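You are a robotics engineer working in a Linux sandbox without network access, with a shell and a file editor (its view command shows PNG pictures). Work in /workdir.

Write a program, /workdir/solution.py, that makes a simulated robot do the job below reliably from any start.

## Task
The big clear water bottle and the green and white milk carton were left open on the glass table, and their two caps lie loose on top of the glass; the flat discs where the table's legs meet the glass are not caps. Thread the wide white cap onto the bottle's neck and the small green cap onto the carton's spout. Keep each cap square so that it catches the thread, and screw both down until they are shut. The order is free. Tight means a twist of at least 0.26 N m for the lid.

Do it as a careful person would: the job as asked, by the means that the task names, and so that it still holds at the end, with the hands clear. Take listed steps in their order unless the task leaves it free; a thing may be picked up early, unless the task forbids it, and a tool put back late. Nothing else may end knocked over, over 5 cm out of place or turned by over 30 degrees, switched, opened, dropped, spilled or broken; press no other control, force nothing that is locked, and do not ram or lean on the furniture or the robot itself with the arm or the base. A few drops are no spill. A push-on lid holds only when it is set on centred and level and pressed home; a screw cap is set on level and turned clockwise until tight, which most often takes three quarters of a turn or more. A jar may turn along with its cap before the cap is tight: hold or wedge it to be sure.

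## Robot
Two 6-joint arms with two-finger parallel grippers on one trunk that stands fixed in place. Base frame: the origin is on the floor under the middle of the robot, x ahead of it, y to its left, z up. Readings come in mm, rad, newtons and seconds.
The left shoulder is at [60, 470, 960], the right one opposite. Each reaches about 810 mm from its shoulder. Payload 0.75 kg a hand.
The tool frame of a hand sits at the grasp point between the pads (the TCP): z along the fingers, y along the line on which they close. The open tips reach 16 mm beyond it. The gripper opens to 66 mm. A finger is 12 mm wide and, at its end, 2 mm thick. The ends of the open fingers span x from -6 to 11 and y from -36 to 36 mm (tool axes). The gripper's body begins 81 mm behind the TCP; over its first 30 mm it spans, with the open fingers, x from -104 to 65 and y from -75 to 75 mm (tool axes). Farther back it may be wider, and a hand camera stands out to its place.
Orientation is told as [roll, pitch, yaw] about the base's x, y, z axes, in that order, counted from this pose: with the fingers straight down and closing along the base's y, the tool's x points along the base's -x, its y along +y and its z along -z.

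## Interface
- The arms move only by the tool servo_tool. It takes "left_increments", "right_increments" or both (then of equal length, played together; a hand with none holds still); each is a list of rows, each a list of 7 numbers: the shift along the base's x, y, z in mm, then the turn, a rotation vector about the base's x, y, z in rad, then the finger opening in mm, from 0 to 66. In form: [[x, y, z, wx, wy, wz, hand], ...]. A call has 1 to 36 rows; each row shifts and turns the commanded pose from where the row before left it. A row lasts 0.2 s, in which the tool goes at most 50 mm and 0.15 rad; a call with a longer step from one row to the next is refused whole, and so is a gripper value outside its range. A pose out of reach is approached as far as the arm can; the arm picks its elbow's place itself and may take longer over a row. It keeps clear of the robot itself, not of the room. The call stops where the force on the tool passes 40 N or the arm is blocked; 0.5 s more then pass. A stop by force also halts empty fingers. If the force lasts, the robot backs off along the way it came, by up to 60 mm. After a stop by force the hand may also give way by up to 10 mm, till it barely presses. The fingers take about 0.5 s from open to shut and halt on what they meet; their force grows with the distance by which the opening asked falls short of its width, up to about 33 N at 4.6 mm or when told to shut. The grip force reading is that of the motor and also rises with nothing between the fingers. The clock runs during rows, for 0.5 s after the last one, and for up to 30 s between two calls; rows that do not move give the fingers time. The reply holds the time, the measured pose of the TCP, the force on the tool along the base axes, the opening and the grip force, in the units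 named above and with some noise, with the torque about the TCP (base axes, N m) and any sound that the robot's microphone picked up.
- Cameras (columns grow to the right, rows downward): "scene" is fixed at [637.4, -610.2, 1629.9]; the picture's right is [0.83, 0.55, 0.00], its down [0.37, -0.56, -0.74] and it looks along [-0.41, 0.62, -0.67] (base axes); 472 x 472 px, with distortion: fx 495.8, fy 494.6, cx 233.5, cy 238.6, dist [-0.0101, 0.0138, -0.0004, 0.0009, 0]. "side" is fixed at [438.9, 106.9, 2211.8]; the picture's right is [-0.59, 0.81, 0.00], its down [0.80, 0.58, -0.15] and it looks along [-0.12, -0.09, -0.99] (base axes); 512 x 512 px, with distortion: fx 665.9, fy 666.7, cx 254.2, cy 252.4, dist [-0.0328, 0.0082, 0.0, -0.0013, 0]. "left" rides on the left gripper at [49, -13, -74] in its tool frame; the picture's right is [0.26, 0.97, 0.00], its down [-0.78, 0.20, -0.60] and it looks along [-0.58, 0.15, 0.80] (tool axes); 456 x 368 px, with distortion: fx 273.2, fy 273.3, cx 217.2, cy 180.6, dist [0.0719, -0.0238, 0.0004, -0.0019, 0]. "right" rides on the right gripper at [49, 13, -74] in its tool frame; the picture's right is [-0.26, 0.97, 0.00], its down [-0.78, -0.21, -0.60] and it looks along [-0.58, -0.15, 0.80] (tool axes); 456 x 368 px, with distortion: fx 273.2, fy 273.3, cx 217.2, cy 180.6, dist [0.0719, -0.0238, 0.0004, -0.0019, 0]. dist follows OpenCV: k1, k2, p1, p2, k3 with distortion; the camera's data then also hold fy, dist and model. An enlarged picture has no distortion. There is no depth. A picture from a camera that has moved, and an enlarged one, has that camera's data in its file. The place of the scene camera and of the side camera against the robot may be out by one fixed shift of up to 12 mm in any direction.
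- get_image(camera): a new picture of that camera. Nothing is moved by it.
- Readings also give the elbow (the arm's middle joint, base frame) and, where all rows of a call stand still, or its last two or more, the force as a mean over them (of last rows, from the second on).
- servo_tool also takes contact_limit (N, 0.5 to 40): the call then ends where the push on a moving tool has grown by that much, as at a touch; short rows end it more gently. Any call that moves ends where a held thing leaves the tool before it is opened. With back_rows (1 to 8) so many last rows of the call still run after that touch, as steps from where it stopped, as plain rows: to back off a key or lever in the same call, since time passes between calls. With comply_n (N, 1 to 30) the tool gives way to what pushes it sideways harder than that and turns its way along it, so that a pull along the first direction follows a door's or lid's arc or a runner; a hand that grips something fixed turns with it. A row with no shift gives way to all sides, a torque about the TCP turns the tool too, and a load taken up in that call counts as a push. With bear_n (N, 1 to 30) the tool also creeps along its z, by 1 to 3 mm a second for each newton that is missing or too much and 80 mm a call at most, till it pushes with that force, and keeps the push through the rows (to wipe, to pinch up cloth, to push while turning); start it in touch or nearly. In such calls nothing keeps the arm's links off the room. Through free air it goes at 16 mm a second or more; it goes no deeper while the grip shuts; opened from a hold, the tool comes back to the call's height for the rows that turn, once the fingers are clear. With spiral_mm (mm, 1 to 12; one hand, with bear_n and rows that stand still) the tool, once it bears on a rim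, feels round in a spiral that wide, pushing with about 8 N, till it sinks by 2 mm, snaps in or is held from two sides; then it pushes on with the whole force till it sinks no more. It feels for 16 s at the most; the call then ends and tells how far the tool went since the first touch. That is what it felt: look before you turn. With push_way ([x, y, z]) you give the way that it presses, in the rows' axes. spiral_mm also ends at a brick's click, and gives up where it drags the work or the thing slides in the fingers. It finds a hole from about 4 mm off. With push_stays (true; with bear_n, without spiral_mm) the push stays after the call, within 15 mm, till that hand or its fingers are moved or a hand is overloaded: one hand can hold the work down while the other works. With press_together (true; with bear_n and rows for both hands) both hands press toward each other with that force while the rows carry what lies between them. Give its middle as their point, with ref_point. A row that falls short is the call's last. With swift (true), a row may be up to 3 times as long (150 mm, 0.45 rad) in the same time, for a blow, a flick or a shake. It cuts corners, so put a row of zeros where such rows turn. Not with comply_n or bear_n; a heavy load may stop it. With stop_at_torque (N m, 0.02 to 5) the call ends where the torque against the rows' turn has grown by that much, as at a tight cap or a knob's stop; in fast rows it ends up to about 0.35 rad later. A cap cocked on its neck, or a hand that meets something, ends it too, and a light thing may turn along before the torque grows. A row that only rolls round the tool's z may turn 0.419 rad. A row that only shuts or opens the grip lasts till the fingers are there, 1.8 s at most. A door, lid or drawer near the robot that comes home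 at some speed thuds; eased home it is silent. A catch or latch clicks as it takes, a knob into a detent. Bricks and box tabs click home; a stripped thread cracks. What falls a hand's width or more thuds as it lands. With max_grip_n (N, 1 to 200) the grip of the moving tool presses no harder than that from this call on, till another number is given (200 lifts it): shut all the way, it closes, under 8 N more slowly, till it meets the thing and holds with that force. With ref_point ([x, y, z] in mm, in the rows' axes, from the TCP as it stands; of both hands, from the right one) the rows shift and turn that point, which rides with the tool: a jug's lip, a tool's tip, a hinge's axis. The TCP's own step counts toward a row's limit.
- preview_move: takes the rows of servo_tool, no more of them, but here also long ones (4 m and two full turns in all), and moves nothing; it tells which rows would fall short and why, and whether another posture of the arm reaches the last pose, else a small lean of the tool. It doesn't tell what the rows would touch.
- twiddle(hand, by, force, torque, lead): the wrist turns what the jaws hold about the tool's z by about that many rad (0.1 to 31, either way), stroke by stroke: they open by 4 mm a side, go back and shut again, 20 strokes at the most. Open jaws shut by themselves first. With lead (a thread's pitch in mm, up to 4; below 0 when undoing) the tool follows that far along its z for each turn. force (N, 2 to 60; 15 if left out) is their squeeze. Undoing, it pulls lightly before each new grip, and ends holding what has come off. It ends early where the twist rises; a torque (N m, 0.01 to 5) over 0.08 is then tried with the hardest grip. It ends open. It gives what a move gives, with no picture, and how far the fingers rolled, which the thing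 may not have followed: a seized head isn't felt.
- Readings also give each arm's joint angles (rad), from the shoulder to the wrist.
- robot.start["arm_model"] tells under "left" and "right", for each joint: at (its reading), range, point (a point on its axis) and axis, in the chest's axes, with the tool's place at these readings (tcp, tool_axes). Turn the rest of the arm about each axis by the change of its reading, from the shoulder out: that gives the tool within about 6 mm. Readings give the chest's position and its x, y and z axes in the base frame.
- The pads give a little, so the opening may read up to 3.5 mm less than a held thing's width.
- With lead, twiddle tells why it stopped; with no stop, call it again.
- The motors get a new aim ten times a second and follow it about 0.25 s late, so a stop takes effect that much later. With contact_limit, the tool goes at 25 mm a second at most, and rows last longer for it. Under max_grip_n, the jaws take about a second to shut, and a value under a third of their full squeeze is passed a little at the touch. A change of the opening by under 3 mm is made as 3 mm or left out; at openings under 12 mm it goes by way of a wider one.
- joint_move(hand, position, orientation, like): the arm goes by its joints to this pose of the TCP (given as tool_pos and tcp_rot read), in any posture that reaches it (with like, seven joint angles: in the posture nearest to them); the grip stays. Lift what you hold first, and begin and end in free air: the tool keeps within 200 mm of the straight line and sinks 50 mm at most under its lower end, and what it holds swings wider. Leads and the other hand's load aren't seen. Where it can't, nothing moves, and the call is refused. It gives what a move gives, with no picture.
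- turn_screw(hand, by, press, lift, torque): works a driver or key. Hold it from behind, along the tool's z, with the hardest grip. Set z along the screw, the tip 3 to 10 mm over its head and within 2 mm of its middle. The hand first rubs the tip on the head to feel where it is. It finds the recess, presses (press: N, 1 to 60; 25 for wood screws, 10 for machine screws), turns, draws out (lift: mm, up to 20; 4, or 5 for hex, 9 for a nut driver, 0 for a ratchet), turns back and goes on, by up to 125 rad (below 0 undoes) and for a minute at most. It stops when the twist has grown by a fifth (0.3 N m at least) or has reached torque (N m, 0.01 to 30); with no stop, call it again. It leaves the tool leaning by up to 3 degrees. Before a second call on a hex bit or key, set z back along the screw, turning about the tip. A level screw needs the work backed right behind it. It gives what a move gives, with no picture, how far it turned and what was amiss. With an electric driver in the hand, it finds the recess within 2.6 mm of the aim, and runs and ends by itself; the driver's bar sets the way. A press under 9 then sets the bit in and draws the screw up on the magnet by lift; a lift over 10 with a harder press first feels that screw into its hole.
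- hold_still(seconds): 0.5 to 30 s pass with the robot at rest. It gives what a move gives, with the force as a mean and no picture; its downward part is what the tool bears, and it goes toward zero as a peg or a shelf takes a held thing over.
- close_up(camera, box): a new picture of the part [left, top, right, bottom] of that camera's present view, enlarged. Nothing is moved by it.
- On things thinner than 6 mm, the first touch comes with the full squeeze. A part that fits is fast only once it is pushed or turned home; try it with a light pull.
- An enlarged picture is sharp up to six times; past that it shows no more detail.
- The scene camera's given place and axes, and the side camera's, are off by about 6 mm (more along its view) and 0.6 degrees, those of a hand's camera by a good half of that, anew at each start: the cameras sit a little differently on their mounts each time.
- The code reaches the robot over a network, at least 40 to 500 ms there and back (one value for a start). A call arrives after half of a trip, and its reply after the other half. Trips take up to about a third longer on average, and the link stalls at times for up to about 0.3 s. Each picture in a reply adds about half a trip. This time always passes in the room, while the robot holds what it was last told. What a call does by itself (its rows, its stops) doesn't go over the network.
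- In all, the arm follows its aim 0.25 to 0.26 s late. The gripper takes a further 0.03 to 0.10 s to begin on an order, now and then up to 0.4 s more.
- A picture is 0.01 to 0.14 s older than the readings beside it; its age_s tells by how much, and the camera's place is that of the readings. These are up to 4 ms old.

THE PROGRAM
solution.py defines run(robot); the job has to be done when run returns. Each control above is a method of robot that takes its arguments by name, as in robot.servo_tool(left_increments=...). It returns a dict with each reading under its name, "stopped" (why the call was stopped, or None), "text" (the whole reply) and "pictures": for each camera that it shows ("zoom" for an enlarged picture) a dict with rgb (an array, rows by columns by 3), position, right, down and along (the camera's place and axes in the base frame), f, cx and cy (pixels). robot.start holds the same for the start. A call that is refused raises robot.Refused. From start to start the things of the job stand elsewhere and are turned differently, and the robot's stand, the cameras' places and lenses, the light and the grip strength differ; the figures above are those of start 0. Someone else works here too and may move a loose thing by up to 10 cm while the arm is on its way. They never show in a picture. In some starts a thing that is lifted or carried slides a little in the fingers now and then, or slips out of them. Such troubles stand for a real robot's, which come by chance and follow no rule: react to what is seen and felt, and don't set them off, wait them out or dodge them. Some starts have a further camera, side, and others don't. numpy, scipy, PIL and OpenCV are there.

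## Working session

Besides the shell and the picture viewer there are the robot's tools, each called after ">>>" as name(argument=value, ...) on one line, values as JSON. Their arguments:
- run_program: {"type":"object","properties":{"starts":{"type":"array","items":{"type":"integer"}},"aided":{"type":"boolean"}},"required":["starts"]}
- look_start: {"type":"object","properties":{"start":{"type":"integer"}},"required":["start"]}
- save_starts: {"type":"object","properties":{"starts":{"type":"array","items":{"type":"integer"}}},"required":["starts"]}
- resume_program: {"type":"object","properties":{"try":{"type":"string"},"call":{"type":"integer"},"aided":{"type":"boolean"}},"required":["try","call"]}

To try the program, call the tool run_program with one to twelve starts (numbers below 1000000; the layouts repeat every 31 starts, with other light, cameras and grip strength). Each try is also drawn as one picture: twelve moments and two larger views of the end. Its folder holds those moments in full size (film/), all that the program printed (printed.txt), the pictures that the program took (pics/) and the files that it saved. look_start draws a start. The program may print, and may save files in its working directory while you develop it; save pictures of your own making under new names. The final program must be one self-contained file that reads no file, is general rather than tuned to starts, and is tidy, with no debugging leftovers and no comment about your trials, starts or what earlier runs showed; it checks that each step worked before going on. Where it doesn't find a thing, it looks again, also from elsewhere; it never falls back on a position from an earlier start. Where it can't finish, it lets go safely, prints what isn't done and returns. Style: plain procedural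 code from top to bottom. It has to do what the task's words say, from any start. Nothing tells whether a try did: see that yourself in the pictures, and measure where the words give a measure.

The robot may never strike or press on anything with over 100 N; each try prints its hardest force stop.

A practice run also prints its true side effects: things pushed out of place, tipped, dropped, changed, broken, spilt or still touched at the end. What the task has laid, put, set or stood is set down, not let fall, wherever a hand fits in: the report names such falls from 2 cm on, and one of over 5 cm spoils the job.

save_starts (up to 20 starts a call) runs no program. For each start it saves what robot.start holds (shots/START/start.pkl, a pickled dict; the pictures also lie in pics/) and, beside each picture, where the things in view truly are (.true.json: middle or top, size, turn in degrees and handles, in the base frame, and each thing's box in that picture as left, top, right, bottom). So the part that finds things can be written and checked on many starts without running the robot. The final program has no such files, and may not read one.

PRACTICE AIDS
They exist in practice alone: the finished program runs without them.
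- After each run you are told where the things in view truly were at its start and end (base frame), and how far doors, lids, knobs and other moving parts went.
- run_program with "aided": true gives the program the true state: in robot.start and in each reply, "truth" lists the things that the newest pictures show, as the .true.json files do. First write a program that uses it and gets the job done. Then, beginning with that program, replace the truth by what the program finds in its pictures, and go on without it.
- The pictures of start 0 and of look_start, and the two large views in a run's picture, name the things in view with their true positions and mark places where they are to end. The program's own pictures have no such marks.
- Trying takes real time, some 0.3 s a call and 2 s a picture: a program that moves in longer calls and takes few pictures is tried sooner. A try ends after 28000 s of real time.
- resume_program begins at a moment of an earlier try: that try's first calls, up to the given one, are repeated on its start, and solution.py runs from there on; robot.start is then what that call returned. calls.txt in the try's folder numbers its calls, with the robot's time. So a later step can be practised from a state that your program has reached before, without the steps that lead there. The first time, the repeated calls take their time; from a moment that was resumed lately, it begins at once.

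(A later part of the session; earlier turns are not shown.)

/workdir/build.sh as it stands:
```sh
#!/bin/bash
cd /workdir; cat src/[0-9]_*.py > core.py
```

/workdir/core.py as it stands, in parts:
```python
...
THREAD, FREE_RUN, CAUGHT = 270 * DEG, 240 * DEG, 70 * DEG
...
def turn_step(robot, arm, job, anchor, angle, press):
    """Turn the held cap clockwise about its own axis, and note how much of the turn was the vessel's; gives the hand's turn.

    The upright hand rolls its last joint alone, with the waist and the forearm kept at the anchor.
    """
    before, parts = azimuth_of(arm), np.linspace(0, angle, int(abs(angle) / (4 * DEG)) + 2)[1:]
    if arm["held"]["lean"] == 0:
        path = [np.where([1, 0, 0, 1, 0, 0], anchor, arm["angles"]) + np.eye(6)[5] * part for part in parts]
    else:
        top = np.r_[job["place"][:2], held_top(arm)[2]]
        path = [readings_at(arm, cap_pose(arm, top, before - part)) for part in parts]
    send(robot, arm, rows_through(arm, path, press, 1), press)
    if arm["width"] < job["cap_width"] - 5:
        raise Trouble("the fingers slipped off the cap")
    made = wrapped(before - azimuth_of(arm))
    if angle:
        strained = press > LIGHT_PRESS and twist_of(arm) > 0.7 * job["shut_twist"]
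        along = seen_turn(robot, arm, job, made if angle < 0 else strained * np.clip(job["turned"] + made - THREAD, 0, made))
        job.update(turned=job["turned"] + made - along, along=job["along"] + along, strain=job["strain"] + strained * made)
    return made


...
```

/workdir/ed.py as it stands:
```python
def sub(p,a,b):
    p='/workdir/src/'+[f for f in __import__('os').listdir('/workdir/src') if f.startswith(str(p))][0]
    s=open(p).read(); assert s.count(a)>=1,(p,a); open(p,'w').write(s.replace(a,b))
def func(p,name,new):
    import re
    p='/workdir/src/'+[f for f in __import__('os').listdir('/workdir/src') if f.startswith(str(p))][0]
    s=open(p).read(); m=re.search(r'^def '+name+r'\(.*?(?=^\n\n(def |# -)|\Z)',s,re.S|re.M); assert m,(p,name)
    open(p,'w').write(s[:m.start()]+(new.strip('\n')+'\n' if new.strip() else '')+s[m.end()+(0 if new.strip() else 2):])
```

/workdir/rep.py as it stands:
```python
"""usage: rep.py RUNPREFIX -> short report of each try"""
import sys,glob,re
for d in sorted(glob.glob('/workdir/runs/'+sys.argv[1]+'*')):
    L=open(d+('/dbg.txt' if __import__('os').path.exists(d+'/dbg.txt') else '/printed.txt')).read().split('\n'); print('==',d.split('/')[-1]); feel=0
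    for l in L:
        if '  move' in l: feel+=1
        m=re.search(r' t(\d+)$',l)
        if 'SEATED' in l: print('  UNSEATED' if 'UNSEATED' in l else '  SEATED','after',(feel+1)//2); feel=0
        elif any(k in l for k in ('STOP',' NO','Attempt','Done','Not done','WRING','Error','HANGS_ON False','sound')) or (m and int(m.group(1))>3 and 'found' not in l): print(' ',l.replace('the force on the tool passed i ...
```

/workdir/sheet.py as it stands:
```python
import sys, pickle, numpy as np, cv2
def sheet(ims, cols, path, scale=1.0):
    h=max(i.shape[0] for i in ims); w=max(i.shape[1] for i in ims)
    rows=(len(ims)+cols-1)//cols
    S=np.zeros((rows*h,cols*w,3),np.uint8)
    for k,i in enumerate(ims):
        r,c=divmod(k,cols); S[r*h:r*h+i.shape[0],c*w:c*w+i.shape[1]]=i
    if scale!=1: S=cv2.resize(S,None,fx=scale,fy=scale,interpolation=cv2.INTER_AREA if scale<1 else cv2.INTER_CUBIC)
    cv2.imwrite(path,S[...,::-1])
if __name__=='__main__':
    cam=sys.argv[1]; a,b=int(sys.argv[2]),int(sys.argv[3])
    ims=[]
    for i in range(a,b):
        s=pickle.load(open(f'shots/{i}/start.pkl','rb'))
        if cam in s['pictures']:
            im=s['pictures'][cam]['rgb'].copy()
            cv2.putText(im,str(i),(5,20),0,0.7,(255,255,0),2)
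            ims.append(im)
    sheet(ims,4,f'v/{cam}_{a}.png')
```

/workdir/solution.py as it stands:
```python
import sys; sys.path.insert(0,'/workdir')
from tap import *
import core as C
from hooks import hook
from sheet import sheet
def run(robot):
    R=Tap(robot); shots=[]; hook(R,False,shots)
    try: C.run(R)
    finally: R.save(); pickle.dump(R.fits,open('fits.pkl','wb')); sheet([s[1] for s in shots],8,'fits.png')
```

```bash
cd /workdir; python3 rep.py 042 120 | grep -v WRING; for s in 29; do grep "step\|TURN_CAP\|REGRIP\|LEAVE\|plan_strokes\|SEATED\|settle" runs/042_start$s/dbg.txt | sed 's/ \+/ /g' | cut -c1-165; done
```

```text
== 042_start1
  [26|53] measure 761 NO
  SEATED after 1
  [180|253] measure 778 NO
  SEATED after 1
  [271|389] Done: the green cap on the carton is shut, with a twist of 0.30 N m.
  [271|389] Done: the white cap on the bottle is shut, with a twist of 0.65 N m.
== 042_start29
  SEATED after 1
  [150|247] measure 778 NO
  SEATED after 5
  [265|433] Done: the green cap on the carton is shut, with a twist of 0.29 N m.
  [265|433] Done: the white cap on the bottle is shut, with a twist of 0.61 N m.
== 042_start5
  SEATED after 1
  [134|212] measure 778 NO
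  UNSEATED after 7
  SEATED after 1
  [301|458] Done: the green cap on the carton is shut, with a twist of 0.35 N m.
  [301|458] Done: the white cap on the bottle is shut, with a twist of 0.49 N m.
[47|89] SEATED rel 0 turned 0 along 0 gc[332, 225, 984] y-10 t0 carton[332, 225, 867] y150 t0
[49|91] step 27/27 press 6 [339.8 225.2 989.3] [ 13. -12. 6.] e1.23 tw -0.06 strain 0 rel 25 turned 27 along 0 gc[332, 225, 984] y-36 t0 carton[332, 225, 867] y149 t
[51|94] step 27/27 press 6 [339.4 225. 989.2] [ 12. -12. 6.] e1.30 tw -0.02 strain 0 rel 52 turned 54 along 0 gc[331, 225, 983] y-63 t0 carton[331, 225, 867] y149 t0
[53|97] step 27/26 press 6 [338.7 223.9 988.9] [ 12. -13. 6.] e1.42 tw -0.01 strain 0 rel 75 turned 77 along 3 gc[330, 224, 983] y-89 t1 carton[331, 224, 867] y146 t
[53|97] TURN_CAP [338.7 223.9 989.6] tw 0.00 rel 75 turned 77 along 3 gc[330, 224, 983] y-89 t1 carton[331, 224, 867] y146 t0
[57|104] plan_strokes [ 124. -206. 0.]
[67|124] REGRIP [337.5 224.9 986.1] tw 0.00 rel 74 turned 77 along 3 gc[329, 225, 983] y-89 t0 carton[329, 225, 866] y145 t0
[69|127] step 32/33 press 6 [338. 224.3 985.9] [-11. 9. 1.] e1.52 tw -0.04 strain 0 rel 106 turned 110 along 3 gc[330, 225, 983] y-121 t0 carton[329, 225, 867] y145 
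[71|130] step 33/33 press 6 [338.9 224.6 985.5] [-0. 2. 14.] e1.52 tw 0.04 strain 0 rel 137 turned 141 along 5 gc[331, 225, 982] y-154 t0 carton[330, 225, 867] y143 
[73|133] step 32/32 press 6 [339.6 224.6 985.4] [-4. 3. 5.] e1.52 tw 0.03 strain 0 rel 169 turned 172 along 6 gc[331, 225, 982] y174 t0 carton[331, 225, 867] y143 t0
[75|136] step 33/33 press 6 [339.3 223.4 985. ] [-8. 9. 5.] e1.52 tw -0.00 strain 0 rel 201 turned 205 along 6 gc[331, 224, 982] y141 t0 carton[331, 224, 867] y142 t
[77|140] step 32/32 press 6 [340.9 223.5 984.6] [-2. 2. 12.] e1.52 tw -0.05 strain 0 rel 232 turned 236 along 7 gc[332, 223, 982] y110 t1 carton[332, 224, 867] y142 
[77|140] TURN_CAP [340.9 223.5 986.1] tw 0.00 rel 232 turned 236 along 7 gc[332, 223, 982] y110 t1 carton[332, 224, 867] y142 t1
[77|140] plan_strokes [ 124. -206. 0.]
[89|158] REGRIP [339.3 224.6 988. ] tw 0.00 rel 232 turned 236 along 7 gc[331, 224, 981] y110 t0 carton[331, 224, 867] y142 t0
[90|159] step 0/0 press 11 [339.7 223.9 988.1] [-8. 7. 13.] e1.50 tw -0.09 strain 0 rel 232 turned 236 along 7 gc[331, 224, 981] y110 t0 carton[331, 224, 867] y142 t
[91|160] step -0/0 press 21 [339.8 224. 988.1] [-9. 8. 23.] e1.50 tw -0.16 strain 0 rel 232 turned 236 along 7 gc[331, 224, 981] y110 t0 carton[331, 224, 867] y142 t
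[93|162] step 19/19 press 21 [339.8 224. 987.7] [-10. 9. 18.] e1.50 tw 0.09 strain 0 rel 251 turned 256 along 6 gc[331, 224, 981] y91 t0 carton[331, 224, 866] y142 t
[95|164] step 7/7 press 21 [340.4 223.5 987.6] [ 0. 0. 30.] e1.50 tw 0.15 strain 0 rel 257 turned 261 along 8 gc[332, 224, 981] y84 t0 carton[332, 224, 867] y141 t0
[97|166] step 7/7 press 21 [340.4 223.4 987.5] [-6. 8. 16.] e1.50 tw 0.14 strain 0 rel 260 turned 265 along 10 gc[332, 224, 981] y78 t0 carton[332, 224, 867] y138 t0
[99|167] step 6/7 press 21 [339.3 221.7 987.4] [-4. 6. 24.] e1.50 tw 0.12 strain 0 rel 261 turned 266 along 16 gc[331, 221, 981] y71 t0 carton[331, 221, 866] y132 t0
[101|169] step 7/7 press 21 [339.5 221.4 987.2] [-7. 6. 21.] e1.50 tw 0.23 strain 7 rel 267 turned 272 along 16 gc[331, 221, 981] y65 t0 carton[331, 221, 866] y132 t
[103|171] step 7/7 press 21 [339.7 221.8 985.1] [-5. 1. 22.] e1.50 tw 0.10 strain 7 rel 267 turned 278 along 17 gc[331, 222, 981] y64 t0 carton[331, 222, 866] y131 t
[105|173] step 7/7 press 21 [340.8 223.3 984.9] [ 1. -3. 31.] e1.50 tw 0.23 strain 13 rel 268 turned 280 along 22 gc[332, 223, 981] y58 t0 carton[332, 223, 866] y126
[107|175] step 6/7 press 21 [341.6 223.7 984.6] [-10. 8. 17.] e1.50 tw 0.26 strain 19 rel 270 turned 284 along 24 gc[333, 224, 981] y53 t0 carton[333, 224, 866] y123
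[109|176] step 6/7 press 21 [341.3 221.8 984.6] [-4. 7. 22.] e1.50 tw 0.29 strain 26 rel 270 turned 284 along 30 gc[333, 222, 981] y48 t0 carton[333, 222, 866] y118 
[111|178] step 6/7 press 21 [340.8 220.8 983.9] [-6. 7. 22.] e1.50 tw 0.20 strain 26 rel 270 turned 286 along 34 gc[332, 221, 981] y44 t0 carton[332, 221, 866] y114 
[111|178] plan_strokes [ 123. -207. 0.]
[122|197] REGRIP [339.6 220.6 987.5] tw 0.29 rel 270 turned 286 along 34 gc[331, 221, 981] y44 t0 carton[331, 221, 867] y114 t0
[123|198] step 0/0 press 10 [339.8 220.5 987.5] [-9. 7. 12.] e1.50 tw -0.07 strain 26 rel 270 turned 286 along 34 gc[331, 221, 981] y44 t0 carton[331, 221, 866] y114
[124|200] step 0/0 press 21 [339.9 220.6 987.6] [-1. 2. 26.] e1.50 tw -0.06 strain 26 rel 270 turned 286 along 34 gc[331, 221, 981] y44 t0 carton[331, 221, 866] y114
[126|201] step 6/7 press 21 [340.2 220.6 986.9] [-6. 4. 20.] e1.50 tw 0.29 strain 31 rel 270 turned 291 along 35 gc[332, 221, 981] y43 t0 carton[332, 221, 866] y113 
[126|201] plan_strokes [ 123. -207. 0.]
[127|203] step 0/0 press 2 [340.3 219.7 986.7] [-5. 5. 0.] e1.49 tw -0.08 strain 31 rel 269 turned 291 along 35 gc[332, 220, 981] y43 t0 carton[332, 220, 867] y112 t
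[129|206] step -34/-35 press 2 [340. 217.3 986.6] [-6. 5. 1.] e1.49 tw -0.21 strain 31 rel 270 turned 290 along 2 gc[332, 218, 981] y77 t0 carton[332, 218, 866] y147
[129|206] TURN_CAP [340. 217.3 987.5] tw 0.29 rel 270 turned 290 along 2 gc[332, 218, 981] y77 t0 carton[332, 218, 866] y147 t0
[133|210] LEAVE_AS_FOUND [339.8 217. 987.9] tw 0.29 rel 270 turned 290 along 2 gc[332, 217, 981] y77 t0 carton[332, 217, 866] y147 t0
[189|302] settle False 8 [ 0.81 -0.67 1.11] [-0.27 -0.24 -0.25]
[195|312] SEATED rel 0 turned 0 along 0 wc[491, 150, 1031] y-16 t0 bottle[491, 150, 894] y160 t0
[196|314] step 26/25 press 6 [ 498.5 150.5 1044.4] [ 17. -11. 5.] e1.04 tw 0.00 strain 0 rel 26 turned 26 along 0 wc[491, 150, 1030] y-42 t0 bottle[491, 150, 894] y1
[197|317] step 25/25 press 6 [ 499.6 150.4 1044.4] [-16. 9. 5.] e0.98 tw 0.01 strain 0 rel 50 turned 50 along 0 wc[491, 150, 1030] y-66 t0 bottle[491, 150, 894] y160
[198|319] step 24/25 press 6 [ 499.9 150.8 1044.3] [-19. 8. -3.] e0.79 tw 0.03 strain 0 rel 75 turned 75 along 0 wc[492, 150, 1030] y-91 t0 bottle[492, 150, 894] y16
[198|319] TURN_CAP [ 499.9 150.8 1045. ] tw 0.00 rel 75 turned 75 along 0 wc[492, 150, 1030] y-91 t0 bottle[492, 150, 894] y160 t0
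[198|319] plan_strokes [ -1. -111. 30.]
[214|345] REGRIP [ 497.5 149.8 1045.1] tw 0.00 rel 75 turned 75 along 0 wc[492, 150, 1030] y-91 t0 bottle[492, 150, 894] y160 t0
[215|348] step 28/28 press 6 [ 498.3 151.2 1044.7] [ 13. -11. 6.] e1.15 tw -0.03 strain 0 rel 99 turned 102 along 0 wc[492, 150, 1029] y-119 t0 bottle[492, 150, 894]
[216|350] step 28/27 press 6 [ 499.4 151.9 1044.7] [-14. 8. 3.] e1.12 tw -0.01 strain 0 rel 127 turned 130 along 0 wc[492, 150, 1029] y-147 t0 bottle[492, 150, 894] 
[217|352] step 27/27 press 6 [ 500.6 152. 1044.4] [-14. 7. 2.] e0.94 tw -0.05 strain 0 rel 152 turned 157 along 0 wc[493, 149, 1029] y-173 t0 bottle[493, 149, 894] y
[218|355] step 28/28 press 6 [ 501.4 151.3 1044.4] [-17. 9. -1.] e0.57 tw 0.02 strain 0 rel 180 turned 184 along 0 wc[492, 149, 1029] y159 t0 bottle[492, 149, 894] y
[218|355] TURN_CAP [ 501.4 151.3 1045.1] tw 0.00 rel 180 turned 184 along 0 wc[492, 149, 1029] y159 t0 bottle[492, 149, 894] y155 t0
[218|355] plan_strokes [ -1. -106. 30.]
[233|380] REGRIP [ 499.6 148.4 1043.4] tw 0.00 rel 180 turned 184 along 0 wc[493, 149, 1029] y159 t0 bottle[493, 149, 894] y155 t0
[234|382] step 28/28 press 6 [ 499.5 149.5 1042.9] [11. -9. 10.] e1.14 tw -0.03 strain 0 rel 207 turned 212 along 0 wc[493, 149, 1028] y132 t0 bottle[493, 149, 894] 
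[235|385] step 28/28 press 6 [ 500.9 149.6 1043. ] [-14. 7. 1.] e1.11 tw 0.00 strain 0 rel 235 turned 240 along 0 wc[493, 148, 1028] y103 t0 bottle[493, 149, 894] y1
[235|385] TURN_CAP [ 500.9 149.6 1043.4] tw 0.00 rel 235 turned 240 along 0 wc[493, 148, 1028] y103 t0 bottle[493, 149, 894] y154 t0
[235|385] plan_strokes [ -1. -106. 30.]
[249|406] REGRIP [ 499.9 149. 1042.3] tw 0.00 rel 235 turned 240 along 0 wc[493, 149, 1028] y103 t0 bottle[493, 149, 894] y154 t0
[250|407] step 0/0 press 10 [ 500.3 149.3 1042. ] [-1. 2. 15.] e1.15 tw -0.07 strain 0 rel 235 turned 240 along 0 wc[493, 149, 1028] y103 t0 bottle[493, 149, 894] y1
[251|408] step -0/0 press 21 [ 500.4 149.6 1042.1] [-4. 6. 24.] e1.15 tw -0.09 strain 0 rel 235 turned 240 along 0 wc[493, 149, 1028] y103 t0 bottle[493, 149, 894] y
[252|410] step 14/15 press 21 [ 501.2 149.8 1041.4] [ 3. -3. 29.] e1.15 tw 0.11 strain 0 rel 249 turned 255 along 0 wc[493, 149, 1028] y89 t0 bottle[493, 149, 894] y
[253|412] step 6/7 press 21 [ 501. 149.8 1041.4] [-15. 8. 12.] e1.14 tw 0.26 strain 0 rel 255 turned 261 along 0 wc[493, 149, 1028] y83 t0 bottle[493, 149, 894] y154
[254|413] step 6/7 press 21 [ 501.1 149.9 1041.3] [-14. 9. 16.] e1.12 tw 0.44 strain 6 rel 261 turned 267 along 0 wc[493, 149, 1028] y77 t0 bottle[493, 149, 894] y15
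[255|414] step 6/7 press 21 [ 501.2 150. 1041.2] [-16. 9. 17.] e1.10 tw 0.52 strain 12 rel 267 turned 270 along 3 wc[493, 149, 1027] y71 t0 bottle[493, 149, 894] y15
[256|416] step 6/7 press 21 [ 501.8 149.2 1041.2] [-15. 8. 16.] e1.05 tw 0.61 strain 18 rel 271 turned 270 along 9 wc[493, 148, 1027] y65 t0 bottle[493, 148, 894] y1
[257|417] step 6/7 press 21 [ 500.9 147.9 1040.6] [-16. 8. 16.] e1.02 tw 0.58 strain 24 rel 271 turned 270 along 15 wc[492, 147, 1027] y60 t0 bottle[492, 147, 894] y
[258|418] step 6/7 press 21 [ 500. 148.1 1039.7] [-15. 6. 14.] e0.97 tw 0.57 strain 30 rel 271 turned 270 along 20 wc[491, 147, 1027] y56 t0 bottle[491, 147, 894] y1
[259|420] step 6/7 press 21 [ 500. 148. 1036.3] [-17. 7. 16.] e0.92 tw 0.42 strain 36 rel 271 turned 270 along 27 wc[491, 147, 1027] y56 t0 bottle[491, 147, 894] y14
[259|420] plan_strokes [ -1. -106. 30.]
[260|422] step 0/0 press 2 [ 499.2 147.5 1036. ] [ 20. -11. -1.] e0.92 tw -0.25 strain 36 rel 271 turned 270 along 27 wc[491, 147, 1028] y56 t0 bottle[491, 147, 894]
[261|424] step -26/-27 press 2 [ 497.3 144.9 1035.8] [ 18. -10. 5.] e1.13 tw -0.57 strain 36 rel 270 turned 270 along 1 wc[489, 144, 1027] y83 t0 bottle[489, 144, 89
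[261|424] TURN_CAP [ 497.3 144.9 1042.3] tw 0.61 rel 270 turned 270 along 1 wc[489, 144, 1027] y83 t0 bottle[489, 144, 894] y169 t0
[264|429] LEAVE_AS_FOUND [ 496.6 145. 1042.3] tw 0.61 rel 270 turned 270 along 1 wc[489, 144, 1027] y83 t0 bottle[489, 144, 894] y169 t0
```

View /workdir/runs/042_start1/film.png

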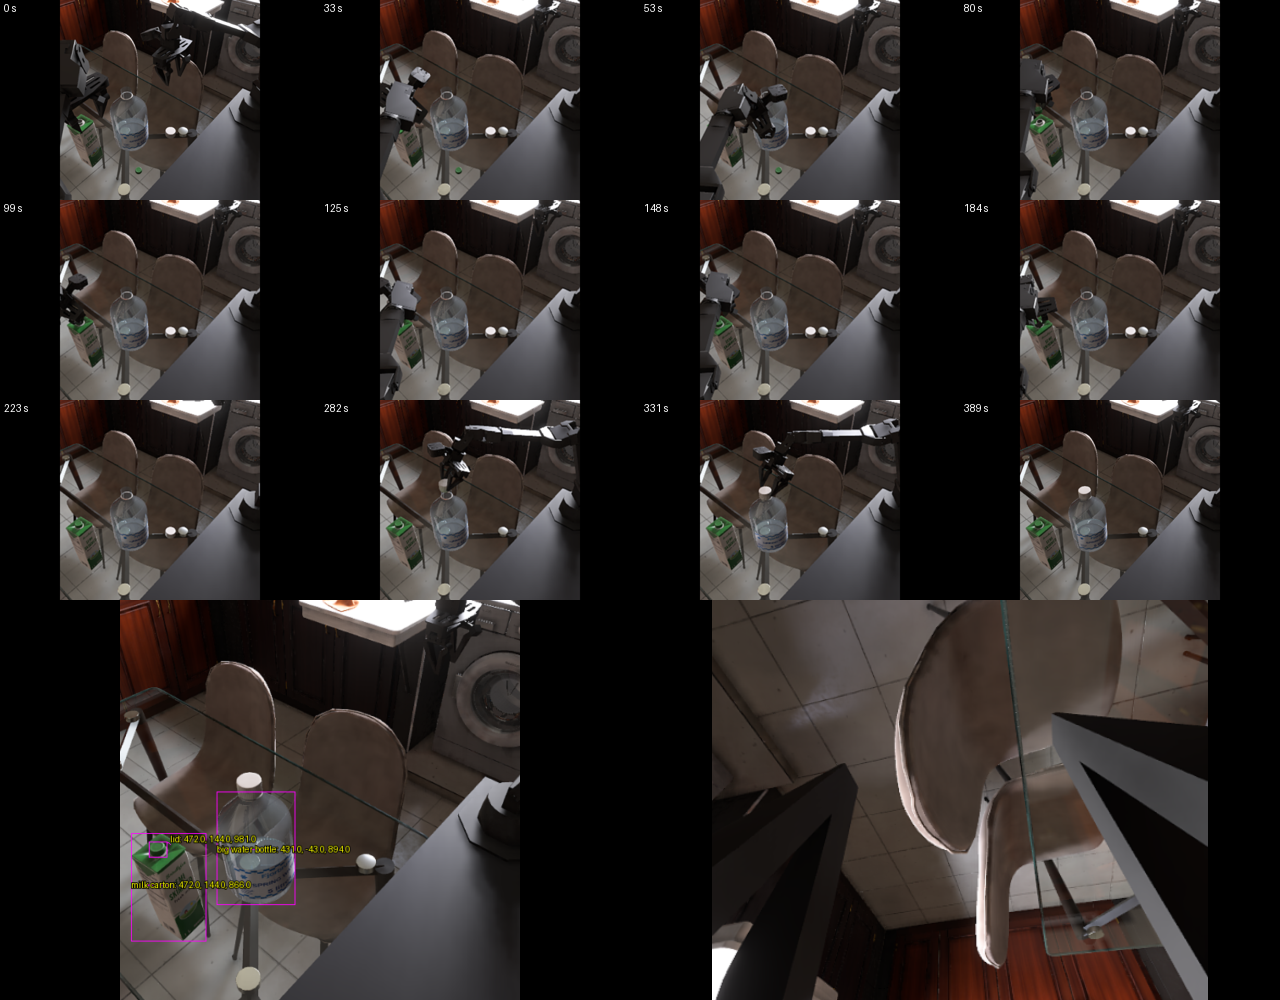

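```bash
cd /workdir; for s in 1 5; do echo == $s; grep "step.*press [12][0-9]\|step.*press 2 \|TURN_CAP\|LEAVE\|SEATED\|settle" runs/042_start$s/dbg.txt | grep -v "step -\?0/0" | sed 's/ \+/ /g; s/ [gw]c\[[^]]*\] y[-0-9]* t[0-9]*//' | cut -c1-150; done
```

```text
== 1
[43|70] settle False 8 [ 1. -0.4 1.13] [-0.1 -0.59 0.8 ]
[59|90] settle False 8 [-0.09 -0.04 -0.94] [ 0.56 -0.07 1.17]
[60|92] SEATED rel 0 turned 0 along 0 carton[479, 133, 867] y97 t0
[66|99] TURN_CAP [476.7 128.9 990.5] tw 0.00 rel 79 turned 79 along 1 carton[479, 134, 867] y96 t1
[95|138] TURN_CAP [470.2 136.6 988.6] tw 0.00 rel 204 turned 203 along 7 carton[475, 141, 866] y92 t0
[113|162] TURN_CAP [471.1 139.4 988.6] tw 0.00 rel 242 turned 241 along 6 carton[476, 142, 867] y92 t1
[129|180] settle False 8 [ 0.71 0.03 -0.24] [ 0.25 -0.04 0.25]
[134|186] step 13/14 press 22 [471.7 137.6 988.2] [ 1. 1. 29.] e1.14 tw 0.13 strain 0 rel 255 turned 254 along 6 carton[476, 141, 866] y91 t0
[136|187] step 7/7 press 22 [471.1 137.6 988. ] [-13. 10. 15.] e1.14 tw 0.17 strain 0 rel 260 turned 259 along 8 carton[475, 141, 866] y90 t0
[138|188] step 6/7 press 22 [471. 137.6 987.8] [-16. 10. 20.] e1.13 tw 0.20 strain 0 rel 266 turned 265 along 8 carton[475, 141, 866] y90 t0
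[140|190] step 6/7 press 22 [471. 137.5 987.8] [-17. 11. 18.] e1.11 tw 0.29 strain 6 rel 270 turned 269 along 10 carton[475, 141, 866] y88 t0
[142|191] step 7/7 press 22 [470.1 136. 987.8] [-16. 10. 16.] e1.08 tw 0.26 strain 13 rel 271 turned 269 along 17 carton[475, 140, 866] y82 t0
[144|192] step 6/7 press 22 [469.7 136.2 987.8] [-15. 9. 20.] e1.07 tw 0.30 strain 19 rel 271 turned 269 along 23 carton[474, 140, 866] y76 t0
[146|194] step 6/7 press 22 [470.5 136.3 987.8] [-19. 11. 18.] e1.03 tw 0.29 strain 25 rel 271 turned 269 along 29 carton[475, 140, 866] y70 t0
[148|195] step 6/7 press 22 [470.1 135.9 987.8] [-18. 10. 16.] e0.99 tw 0.21 strain 31 rel 271 turned 270 along 34 carton[475, 140, 866] y64 t0
[151|200] step -34/-34 press 2 [467.4 133.8 988.5] [ 15. -10. 3.] e1.13 tw -0.20 strain 31 rel 270 turned 267 along 3 carton[472, 141, 867] y96 t1
[151|200] TURN_CAP [467.4 133.8 988.8] tw 0.30 rel 270 turned 267 along 3 carton[472, 141, 867] y96 t1
[155|203] LEAVE_AS_FOUND [467.2 139.3 988.5] tw 0.30 rel 270 turned 267 along 1 carton[472, 144, 866] y96 t0
[207|283] settle False 8 [-0.72 0.13 -1.64] [-0.3 0.83 0.49]
[209|287] SEATED rel 0 turned 0 along 0 bottle[430, -49, 894] y-90 t0
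[211|293] TURN_CAP [ 430.3 -38.7 1044.5] tw 0.00 rel 51 turned 69 along 0 bottle[428, -43, 894] y-108 t1
[227|319] TURN_CAP [ 427.5 -37.2 1044.5] tw 0.00 rel 146 turned 163 along 0 bottle[427, -42, 894] y-108 t0
[244|346] TURN_CAP [ 428. -35.9 1043.1] tw 0.00 rel 220 turned 240 along 0 bottle[427, -41, 894] y-110 t0
[257|366] step 16/15 press 22 [ 428.4 -36.8 1042.1] [-11. -17. 16.] e1.13 tw 0.01 strain 0 rel 235 turned 255 along 0 bottle[427, -41, 894] y-110 t0
[258|367] step 7/7 press 22 [ 428.5 -36.8 1041.8] [ -8. -13. 20.] e1.12 tw 0.04 strain 0 rel 243 turned 263 along 0 bottle[427, -41, 894] y-110 t0
[259|368] step 8/7 press 22 [ 428.2 -36.6 1041.7] [ -8. -18. 17.] e1.09 tw 0.14 strain 0 rel 250 turned 270 along 0 bottle[427, -41, 894] y-110 t0
[260|370] step 7/7 press 22 [ 427.8 -35.6 1041.6] [ -8. -18. 17.] e1.04 tw 0.32 strain 0 rel 256 turned 277 along 0 bottle[426, -40, 894] y-111 t0
[261|371] step 7/7 press 22 [ 427.6 -35.4 1041.5] [ -8. -18. 16.] e0.98 tw 0.38 strain 7 rel 262 turned 277 along 7 bottle[426, -40, 894] y-111 t0
[262|372] step 7/7 press 22 [ 427.9 -34.2 1041.5] [-10. -19. 17.] e0.91 tw 0.51 strain 13 rel 266 turned 277 along 13 bottle[427, -39, 894] y-114 t0
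[263|373] step 6/7 press 22 [ 428. -34.7 1041.4] [ -8. -18. 17.] e0.84 tw 0.65 strain 20 rel 271 turned 277 along 20 bottle[427, -40, 894] y-115 t0
[264|374] step 6/7 press 22 [ 428.4 -35.8 1041.5] [ -9. -19. 16.] e0.75 tw 0.61 strain 26 rel 270 turned 277 along 26 bottle[427, -41, 894] y-122 t0
[265|376] step 7/7 press 22 [ 429. -36.2 1041.4] [-11. -23. 16.] e0.63 tw 0.57 strain 33 rel 270 turned 277 along 33 bottle[427, -41, 894] y-128 t0
[267|380] step -32/-33 press 2 [ 431.6 -38.2 1041. ] [ 9. 19. 7.] e1.05 tw -0.77 strain 33 rel 270 turned 277 along 1 bottle[431, -43, 894] y-96 t0
[267|380] TURN_CAP [ 431.6 -38.2 1042.4] tw 0.65 rel 270 turned 277 along 1 bottle[431, -43, 894] y-96 t0
[270|384] LEAVE_AS_FOUND [ 429.7 -38.5 1042.1] tw 0.65 rel 270 turned 277 along 1 bottle[431, -43, 894] y-96 t0
== 5
[45|84] SEATED rel 0 turned 0 along 0 carton[332, 195, 867] y5 t0
[51|91] TURN_CAP [334.7 189.8 989.6] tw 0.00 rel 79 turned 78 along 2 carton[332, 195, 867] y4 t0
[76|127] TURN_CAP [337.2 192.1 987.7] tw 0.00 rel 238 turned 237 along 5 carton[334, 198, 867] y1 t1
[90|146] step 17/18 press 22 [336.4 194. 988.7] [-8. 11. 18.] e1.44 tw 0.09 strain 0 rel 255 turned 254 along 5 carton[333, 198, 867] y1 t0
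[92|147] step 7/7 press 22 [336.7 193.9 988.8] [-8. 9. 21.] e1.43 tw 0.12 strain 0 rel 260 turned 261 along 5 carton[334, 198, 866] y-1 t0
[94|148] step 7/7 press 22 [336.8 193.9 988.7] [-8. 12. 19.] e1.43 tw 0.24 strain 7 rel 266 turned 266 along 6 carton[334, 198, 866] y-1 t0
[96|150] step 6/7 press 22 [336.9 193.7 988.6] [ 3. 0. 30.] e1.43 tw 0.25 strain 13 rel 271 turned 271 along 7 carton[334, 198, 866] y-2 t0
[98|151] step 6/7 press 22 [336.4 192.4 988.6] [-4. 6. 21.] e1.43 tw 0.35 strain 19 rel 271 turned 272 along 13 carton[334, 197, 866] y-8 t0
[100|153] step 6/7 press 22 [336.4 192.5 988.6] [-8. 9. 20.] e1.43 tw 0.34 strain 25 rel 271 turned 272 along 19 carton[334, 197, 866] y-14 t0
[102|154] step 6/7 press 22 [337.1 192.8 988.3] [-4. 4. 26.] e1.43 tw 0.35 strain 31 rel 271 turned 273 along 24 carton[334, 197, 866] y-19 t0
[105|158] step -23/-24 press 2 [339. 192.4 988.1] [-5. 5. 6.] e1.43 tw -0.30 strain 31 rel 270 turned 272 along 1 carton[337, 196, 866] y3 t0
[105|158] TURN_CAP [339. 192.4 988.9] tw 0.35 rel 270 turned 272 along 1 carton[337, 196, 866] y3 t0
[109|162] LEAVE_AS_FOUND [339.4 192.2 987.9] tw 0.35 rel 271 turned 272 along 2 carton[337, 196, 866] y4 t0
[165|249] settle False 8 [-0.41 -0.34 -1.16] [0.47 0.14 0.5 ]
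[194|286] UNSEATED rel 0 turned 0 along 0 bottle[480, 0, 894] y-90 t0
[205|300] SEATED rel 0 turned 0 along 0 bottle[480, 0, 894] y-90 t0
[207|306] TURN_CAP [ 481.6 2.8 1044.2] tw 0.00 rel 40 turned 50 along 0 bottle[475, 4, 894] y-100 t1
[223|332] TURN_CAP [ 478.1 1.9 1044.1] tw 0.00 rel 121 turned 130 along 0 bottle[475, 3, 894] y-100 t0
[239|360] TURN_CAP [ 478.2 3.1 1043.3] tw 0.00 rel 200 turned 211 along 0 bottle[474, 4, 894] y-102 t0
[253|383] TURN_CAP [ 478.7 3.4 1042.2] tw 0.00 rel 229 turned 240 along 0 bottle[475, 4, 894] y-102 t0
[266|401] step 15/15 press 22 [ 477.7 3.2 1042.1] [-11. -13. 16.] e1.17 tw 0.03 strain 0 rel 244 turned 255 along 0 bottle[475, 4, 894] y-102 t0
[267|403] step 7/7 press 22 [ 478. 3.4 1041.8] [-14. -18. 19.] e1.14 tw 0.13 strain 0 rel 251 turned 262 along 0 bottle[475, 4, 894] y-102 t0
[268|404] step 7/7 press 22 [ 477.9 3.3 1041.7] [-12. -18. 18.] e1.09 tw 0.25 strain 0 rel 258 turned 270 along 0 bottle[475, 4, 894] y-102 t0
[269|405] step 7/7 press 22 [ 477.9 3.4 1041.8] [-10. -19. 18.] e1.02 tw 0.38 strain 7 rel 265 turned 270 along 7 bottle[475, 4, 894] y-102 t0
[270|406] step 7/7 press 22 [ 477.8 3.3 1041.7] [ -9. -20. 18.] e0.92 tw 0.39 strain 14 rel 270 turned 270 along 14 bottle[474, 4, 894] y-104 t0
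[271|408] step 7/7 press 22 [ 478.9 3.6 1041.5] [-11. -22. 18.] e0.80 tw 0.49 strain 21 rel 270 turned 270 along 20 bottle[475, 4, 894] y-110 t0
[272|409] step 7/7 press 22 [ 479.4 2.4 1041.4] [-12. -25. 17.] e0.67 tw 0.46 strain 27 rel 270 turned 270 along 27 bottle[475, 3, 894] y-117 t0
[284|430] step 7/7 press 22 [ 478.7 -0.3 1041.6] [ 9. 8. 20.] e1.19 tw 0.42 strain 34 rel 270 turned 270 along 34 bottle[476, 1, 894] y-124 t0
[297|449] step -34/-34 press 2 [ 481.9 -2.9 1041.9] [-18. -13. -0.] e1.03 tw -0.80 strain 34 rel 269 turned 270 along 0 bottle[479, -1, 894] y-91 t0
[297|449] TURN_CAP [ 481.9 -2.9 1042. ] tw 0.49 rel 269 turned 270 along 0 bottle[479, -1, 894] y-91 t0
[300|452] LEAVE_AS_FOUND [ 482.2 -2.4 1041.5] tw 0.49 rel 269 turned 270 along 0 bottle[479, -1, 894] y-91 t0
```

```bash
cd /workdir; grep "  move\|held\|SEATED\|measure 1011\|neck" runs/042_start5/dbg.txt | sed -n '/neck.*10[01][0-9]/,$p' | sed 's/ \+/ /g' | cut -c1-130; echo; grep "  move\|held\|SEATED\|measure 1011\|neck" runs/042_start29/dbg.txt | sed -n '/neck.*10[01][0-9]/,$p' | sed 's/ \+/ /g' | cut -c1-130
```

```text
[132|207] neck [ 484.03 -1.76 1010.74] err [ 0.4 0. 0. -1.4 -0.6 -1.4 0.2 -0.2 -0. ] [-1.7 1.5 -0.2]
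[147|225] held [-8.9 0.3 -5.1] [-0.71 0. -0.71] scale 1.001 fit [ 0. -0.1 0. ] [-1. 0.3] m0.94 44.6 32.8
[149|227] held [-8.9 0.3 -5.1] [-0.71 0. -0.71] scale 1.001 fit [ 0. -0.1 -0. ] [-1.8 0.3] m0.92 44.6 33.3
[151|232] held [-9.6 -1. -3.1] [-0.71 0. -0.71] scale 1.001 fit [-0. -0.1 0. ] [-0.5 -0.4] m0.87 44.6 32.3
[152|232] measure 1011 ok [ 483.2 -1.3 1010.4] [-0.8 0.5 -0.4] m0.74 s1.00
[156|239] move [-0.7 -0.7 21.5] wc[478, -2, 1052] y-155 t1 bottle[480, 0, 894] y-90 t0
[157|241] move [-0. -1.1 24.8] wc[478, -2, 1056] y-156 t1 bottle[480, 0, 894] y-90 t0
[166|251] move [ 2.8 -0. 21.4] wc[481, -1, 1052] y-156 t1 bottle[480, 0, 894] y-90 t0
[167|252] move [ 1.3 -1.2 25.1] wc[479, -3, 1056] y-156 t1 bottle[480, 0, 894] y-90 t0
[169|255] move [-2.1 1.3 21.8] wc[476, 0, 1052] y-156 t1 bottle[480, 0, 894] y-90 t0
[170|256] move [-1.6 0. 24.6] wc[476, -1, 1055] y-156 t1 bottle[480, 0, 894] y-90 t0
[174|261] move [-0.1 1.1 20.6] wc[478, 0, 1051] y-155 t2 bottle[480, 0, 894] y-90 t0
[175|263] move [ 0.5 0. 25.1] wc[478, -1, 1056] y-156 t1 bottle[480, 0, 894] y-90 t0
[182|271] move [-1.3 -0.3 21.3] wc[477, -1, 1052] y-156 t0 bottle[480, 0, 894] y-90 t0
[183|272] move [-1.8 -1.5 21.7] wc[476, -3, 1052] y-156 t0 bottle[480, 0, 894] y-90 t0
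[187|277] move [-1.4 1.7 21.6] wc[477, 1, 1052] y-156 t1 bottle[480, 0, 894] y-90 t0
[188|278] move [-0.3 -0.3 25.8] wc[478, -1, 1057] y-156 t1 bottle[480, 0, 894] y-90 t0
[192|283] move [ 1. -1.2 21.3] wc[479, -2, 1052] y-156 t0 bottle[480, 0, 894] y-90 t0
[193|284] move [ 1. -1.4 21.5] wc[479, -3, 1052] y-156 t1 bottle[480, 0, 894] y-90 t0
[194|286] UNSEATED rel 0 turned 0 along 0 wc[479, -2, 1064] y-156 t1 bottle[480, 0, 894] y-90 t0
[196|288] held [-9.6 -1. -3.1] [-0.71 0. -0.71] scale 1.001 fit [ 0. -0. -0.] [-0.9 -0.2] m0.89 44.6 33.1
[197|288] measure 1011 ok [ 483.4 -1.1 1010.6] [ 0.5 0.6 -0.2] m0.73 s1.00
[204|298] move [ 0.2 -0.2 18.6] wc[479, -1, 1049] y-155 t1 bottle[480, 0, 894] y-90 t0
[205|300] SEATED rel 0 turned 0 along 0 wc[480, 1, 1031] y-156 t0 bottle[480, 0, 894] y-90 t0

[148|241] neck [ 498.98 150.16 1010.96] err [ 0.2 0.1 -0.1 -0.3 -2.3 0.2 -0.2 0.4 0. ] [ 5.1 3.4 -0.2]
[160|260] held [-4. 0. -5.9] [-0.43 0. -0.9 ] scale 1.000 fit [-0. 0. 0.] [ 0.7 -1. ] m0.67 43.9 20.1
[162|262] held [-4. 0. -5.9] [-0.43 0. -0.9 ] scale 1.000 fit [-0. 0.1 0. ] [ 0.1 -1.1] m0.78 43.9 20.1
[164|268] held [-4. 0. -5.9] [-0.43 0. -0.9 ] scale 1.000 fit [-0.1 0.2 -0. ] [1.6 1.3] m0.74 43.9 20.4
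[165|268] measure 1011 ok [ 498.7 149.9 1011. ] [-0.3 -0.2 -0. ] m0.79 s0.71
[173|280] move [-0.3 0.1 21.6] wc[491, 150, 1052] y-16 t1 bottle[491, 150, 894] y160 t0
[174|282] move [-1.6 -1.5 24.9] wc[490, 148, 1055] y-17 t1 bottle[491, 150, 894] y160 t0
[176|285] move [ 3. -0.7 21.7] wc[494, 149, 1052] y-17 t1 bottle[491, 150, 894] y160 t0
[177|287] move [ 0.9 -0.3 29.8] wc[492, 149, 1060] y-16 t1 bottle[491, 150, 894] y160 t0
[180|291] move [-2.7 1.1 22.3] wc[489, 151, 1052] y-16 t1 bottle[491, 150, 894] y160 t0
[181|292] move [-0.3 0.3 25.7] wc[491, 150, 1056] y-16 t1 bottle[491, 150, 894] y160 t0
[190|304] move [-1.4 0.1 20.1] wc[490, 150, 1050] y-16 t1 bottle[491, 150, 894] y160 t0
[191|305] move [ 1.5 0.8 23.6] wc[493, 151, 1054] y-16 t1 bottle[491, 150, 894] y160 t0
[194|309] move [-0.6 -0.6 19.2] wc[491, 149, 1049] y-16 t1 bottle[491, 150, 894] y160 t0
[195|312] SEATED rel 0 turned 0 along 0 wc[491, 150, 1031] y-16 t0 bottle[491, 150, 894] y160 t0
```

```bash
cd /workdir; python3 - <<'EOF'
from ed import *
sub(8,'''np.clip(job["turned"] + made - THREAD, 0, made))''','''np.clip(job["turned"] + made - THREAD, 0, 1.5 * made))''')
EOF
./build.sh; cp core.py solution.py; cp core.py core43.py
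```

```text
(no output)
```

>>> run_program(starts=[57])

```text
start 57: the program ran to its end; ended at 777 s after 445 calls; force stops 0; side effects: none; picture: runs/043_start57/film.png
truly, at the start (base frame, mm): big water bottle middle [430.0, 0.0, 894.0], turned -90.0 degrees; milk carton middle [372.0, 165.0, 866.0], turned 76.0 degrees; lid middle [310.0, -130.0, 764.0], turned -90.0 degrees; lid middle [290.0, 100.0, 755.0], turned -90.0 degrees
truly, at the end (base frame, mm): big water bottle middle [435.0, 4.0, 894.0], turned -92.0 degrees; milk carton middle [374.0, 164.0, 866.0], turned 74.0 degrees; lid middle [374.0, 164.0, 981.0], turned 29.0 degrees
Attempt 1 at the white cap on the bottle failed: the cap does not go onto the neck
Done: the green cap on the carton is shut, with a twist of 0.33 N m.
Done: the white cap on the bottle is shut, with a twist of 0.69 N m.
```

```bash
cd /workdir; ls runs/043_start57 runs/043_start57/pics | head -30; ls runs/043_start57/pics | wc -l; cmp core.py solution.py && echo same
```

```text
runs/043_start57:
calls.txt
film
film.png
pics
printed.txt
solution.py

runs/043_start57/pics:
000_left.json
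000_left.png
000_right.json
000_right.png
000_scene.json
000_scene.png
000_side.json
000_side.png
004_left.json
004_left.png
006_left.json
006_left.png
010_left.json
010_left.png
013_left.json
013_left.png
014_zoom.json
014_zoom.png
017_left.json
017_left.png
018_zoom.json
188
same
```

View /workdir/runs/043_start57/film.png

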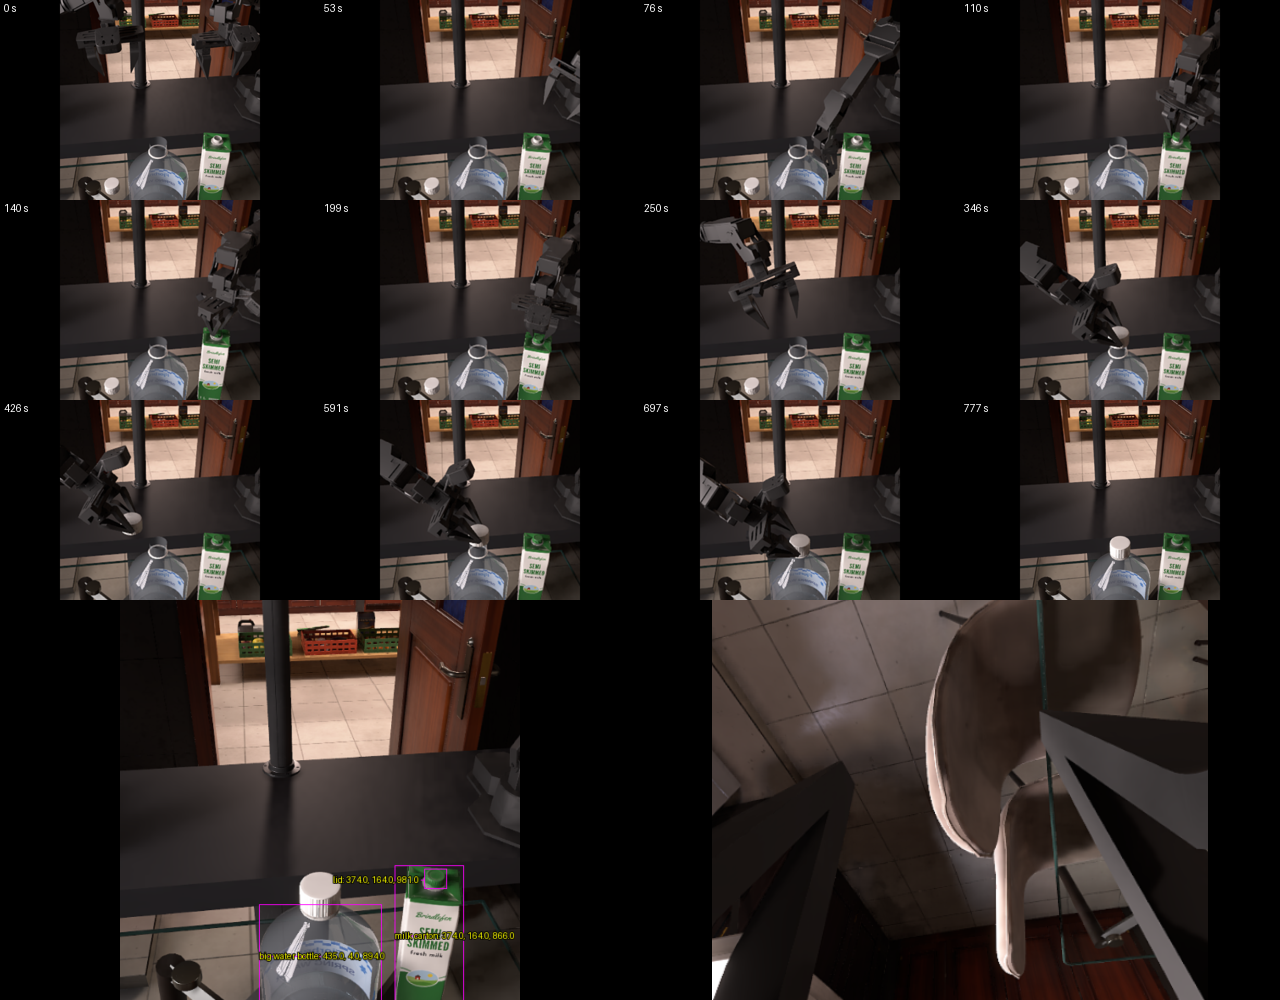

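```bash
cd /workdir; grep -n "close_up\|get_image" runs/043_start57/calls.txt | awk '{print $1,$2,$4}' | sed 's/^[0-9]*://' | tr '\n' ';' | cut -c1-2500; echo; ls runs/043_start57/pics/*zoom.png | sed 's/.*\///; s/_zoom.png//' | tr '\n' ' '; ls runs/043_start57/film
```

```text
3 9.4 get_image;5 12.5 get_image;8 23.4 get_image;10 31.9 get_image;11 32.6 close_up;13 38.2 get_image;14 38.9 close_up;16 46.1 get_image;17 46.7 close_up;19 53.1 get_image;20 53.7 close_up;22 57.5 get_image;23 58.1 close_up;24 58.8 close_up;26 65.6 get_image;27 66.2 close_up;29 69.8 get_image;30 70.3 close_up;36 79.3 close_up;38 81.6 close_up;40 86.5 close_up;41 87.1 close_up;70 131.6 close_up;72 134.8 close_up;74 137.9 close_up;76 140.6 close_up;82 152.7 close_up;89 164.1 close_up;91 167.6 close_up;93 171.1 close_up;95 174.8 close_up;97 178.4 close_up;102 187.0 close_up;109 197.8 close_up;111 199.9 close_up;113 201.9 close_up;115 204.0 close_up;117 206.0 close_up;119 208.1 close_up;121 210.2 close_up;123 212.3 close_up;126 217.4 close_up;129 221.6 close_up;130 222.3 close_up;133 232.1 get_image;135 235.2 get_image;138 245.9 get_image;140 250.7 get_image;141 251.3 close_up;143 255.4 get_image;144 256.0 close_up;146 264.1 get_image;147 264.7 close_up;149 269.4 get_image;150 270.1 close_up;152 274.4 get_image;153 275.0 close_up;155 279.6 get_image;157 283.3 get_image;158 284.0 close_up;160 286.2 get_image;161 286.8 close_up;170 299.7 close_up;172 302.0 close_up;174 307.2 close_up;175 307.8 close_up;217 370.3 close_up;218 371.0 close_up;253 426.7 close_up;254 427.3 close_up;307 514.4 get_image;309 517.5 get_image;312 528.4 get_image;314 532.3 get_image;317 548.0 get_image;318 548.6 close_up;320 552.9 get_image;321 553.5 close_up;323 561.7 get_image;324 562.3 close_up;326 567.1 get_image;327 567.8 close_up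;329 572.1 get_image;330 572.7 close_up;332 576.4 close_up;333 577.1 close_up;383 661.1 close_up;399 694.2 close_up;417 727.3 close_up;444 770.2 close_up;

014 018 022 026 029 031 035 038 046 049 051 053 089 091 093 096 103 111 114 116 118 121 126 134 137 139 141 143 145 147 150 153 157 158 171 174 178 181 184 190 193 203 205 207 208 254 255 293 294 362 365 369 372 375 377 378 431 447 466 494 00_0s.png
01_53s.png
02_76s.png
03_110s.png
04_140s.png
05_199s.png
06_250s.png
07_346s.png
08_426s.png
09_591s.png
10_697s.png
11_777s.png
```

```bash
cd /workdir; python3 - <<'EOF'
import cv2
from sheet import sheet
ims=[]
for n in (203,205,207,208,254,255,293,294,377,378,431,494):
    im=cv2.imread(f'runs/043_start57/pics/{n:03d}_zoom.png')[...,::-1].copy(); cv2.putText(im,str(n),(3,26),0,0.9,(255,255,0),2); ims.append(im)
sheet(ims,4,'t.png')
EOF
```

```text
(no output)
```

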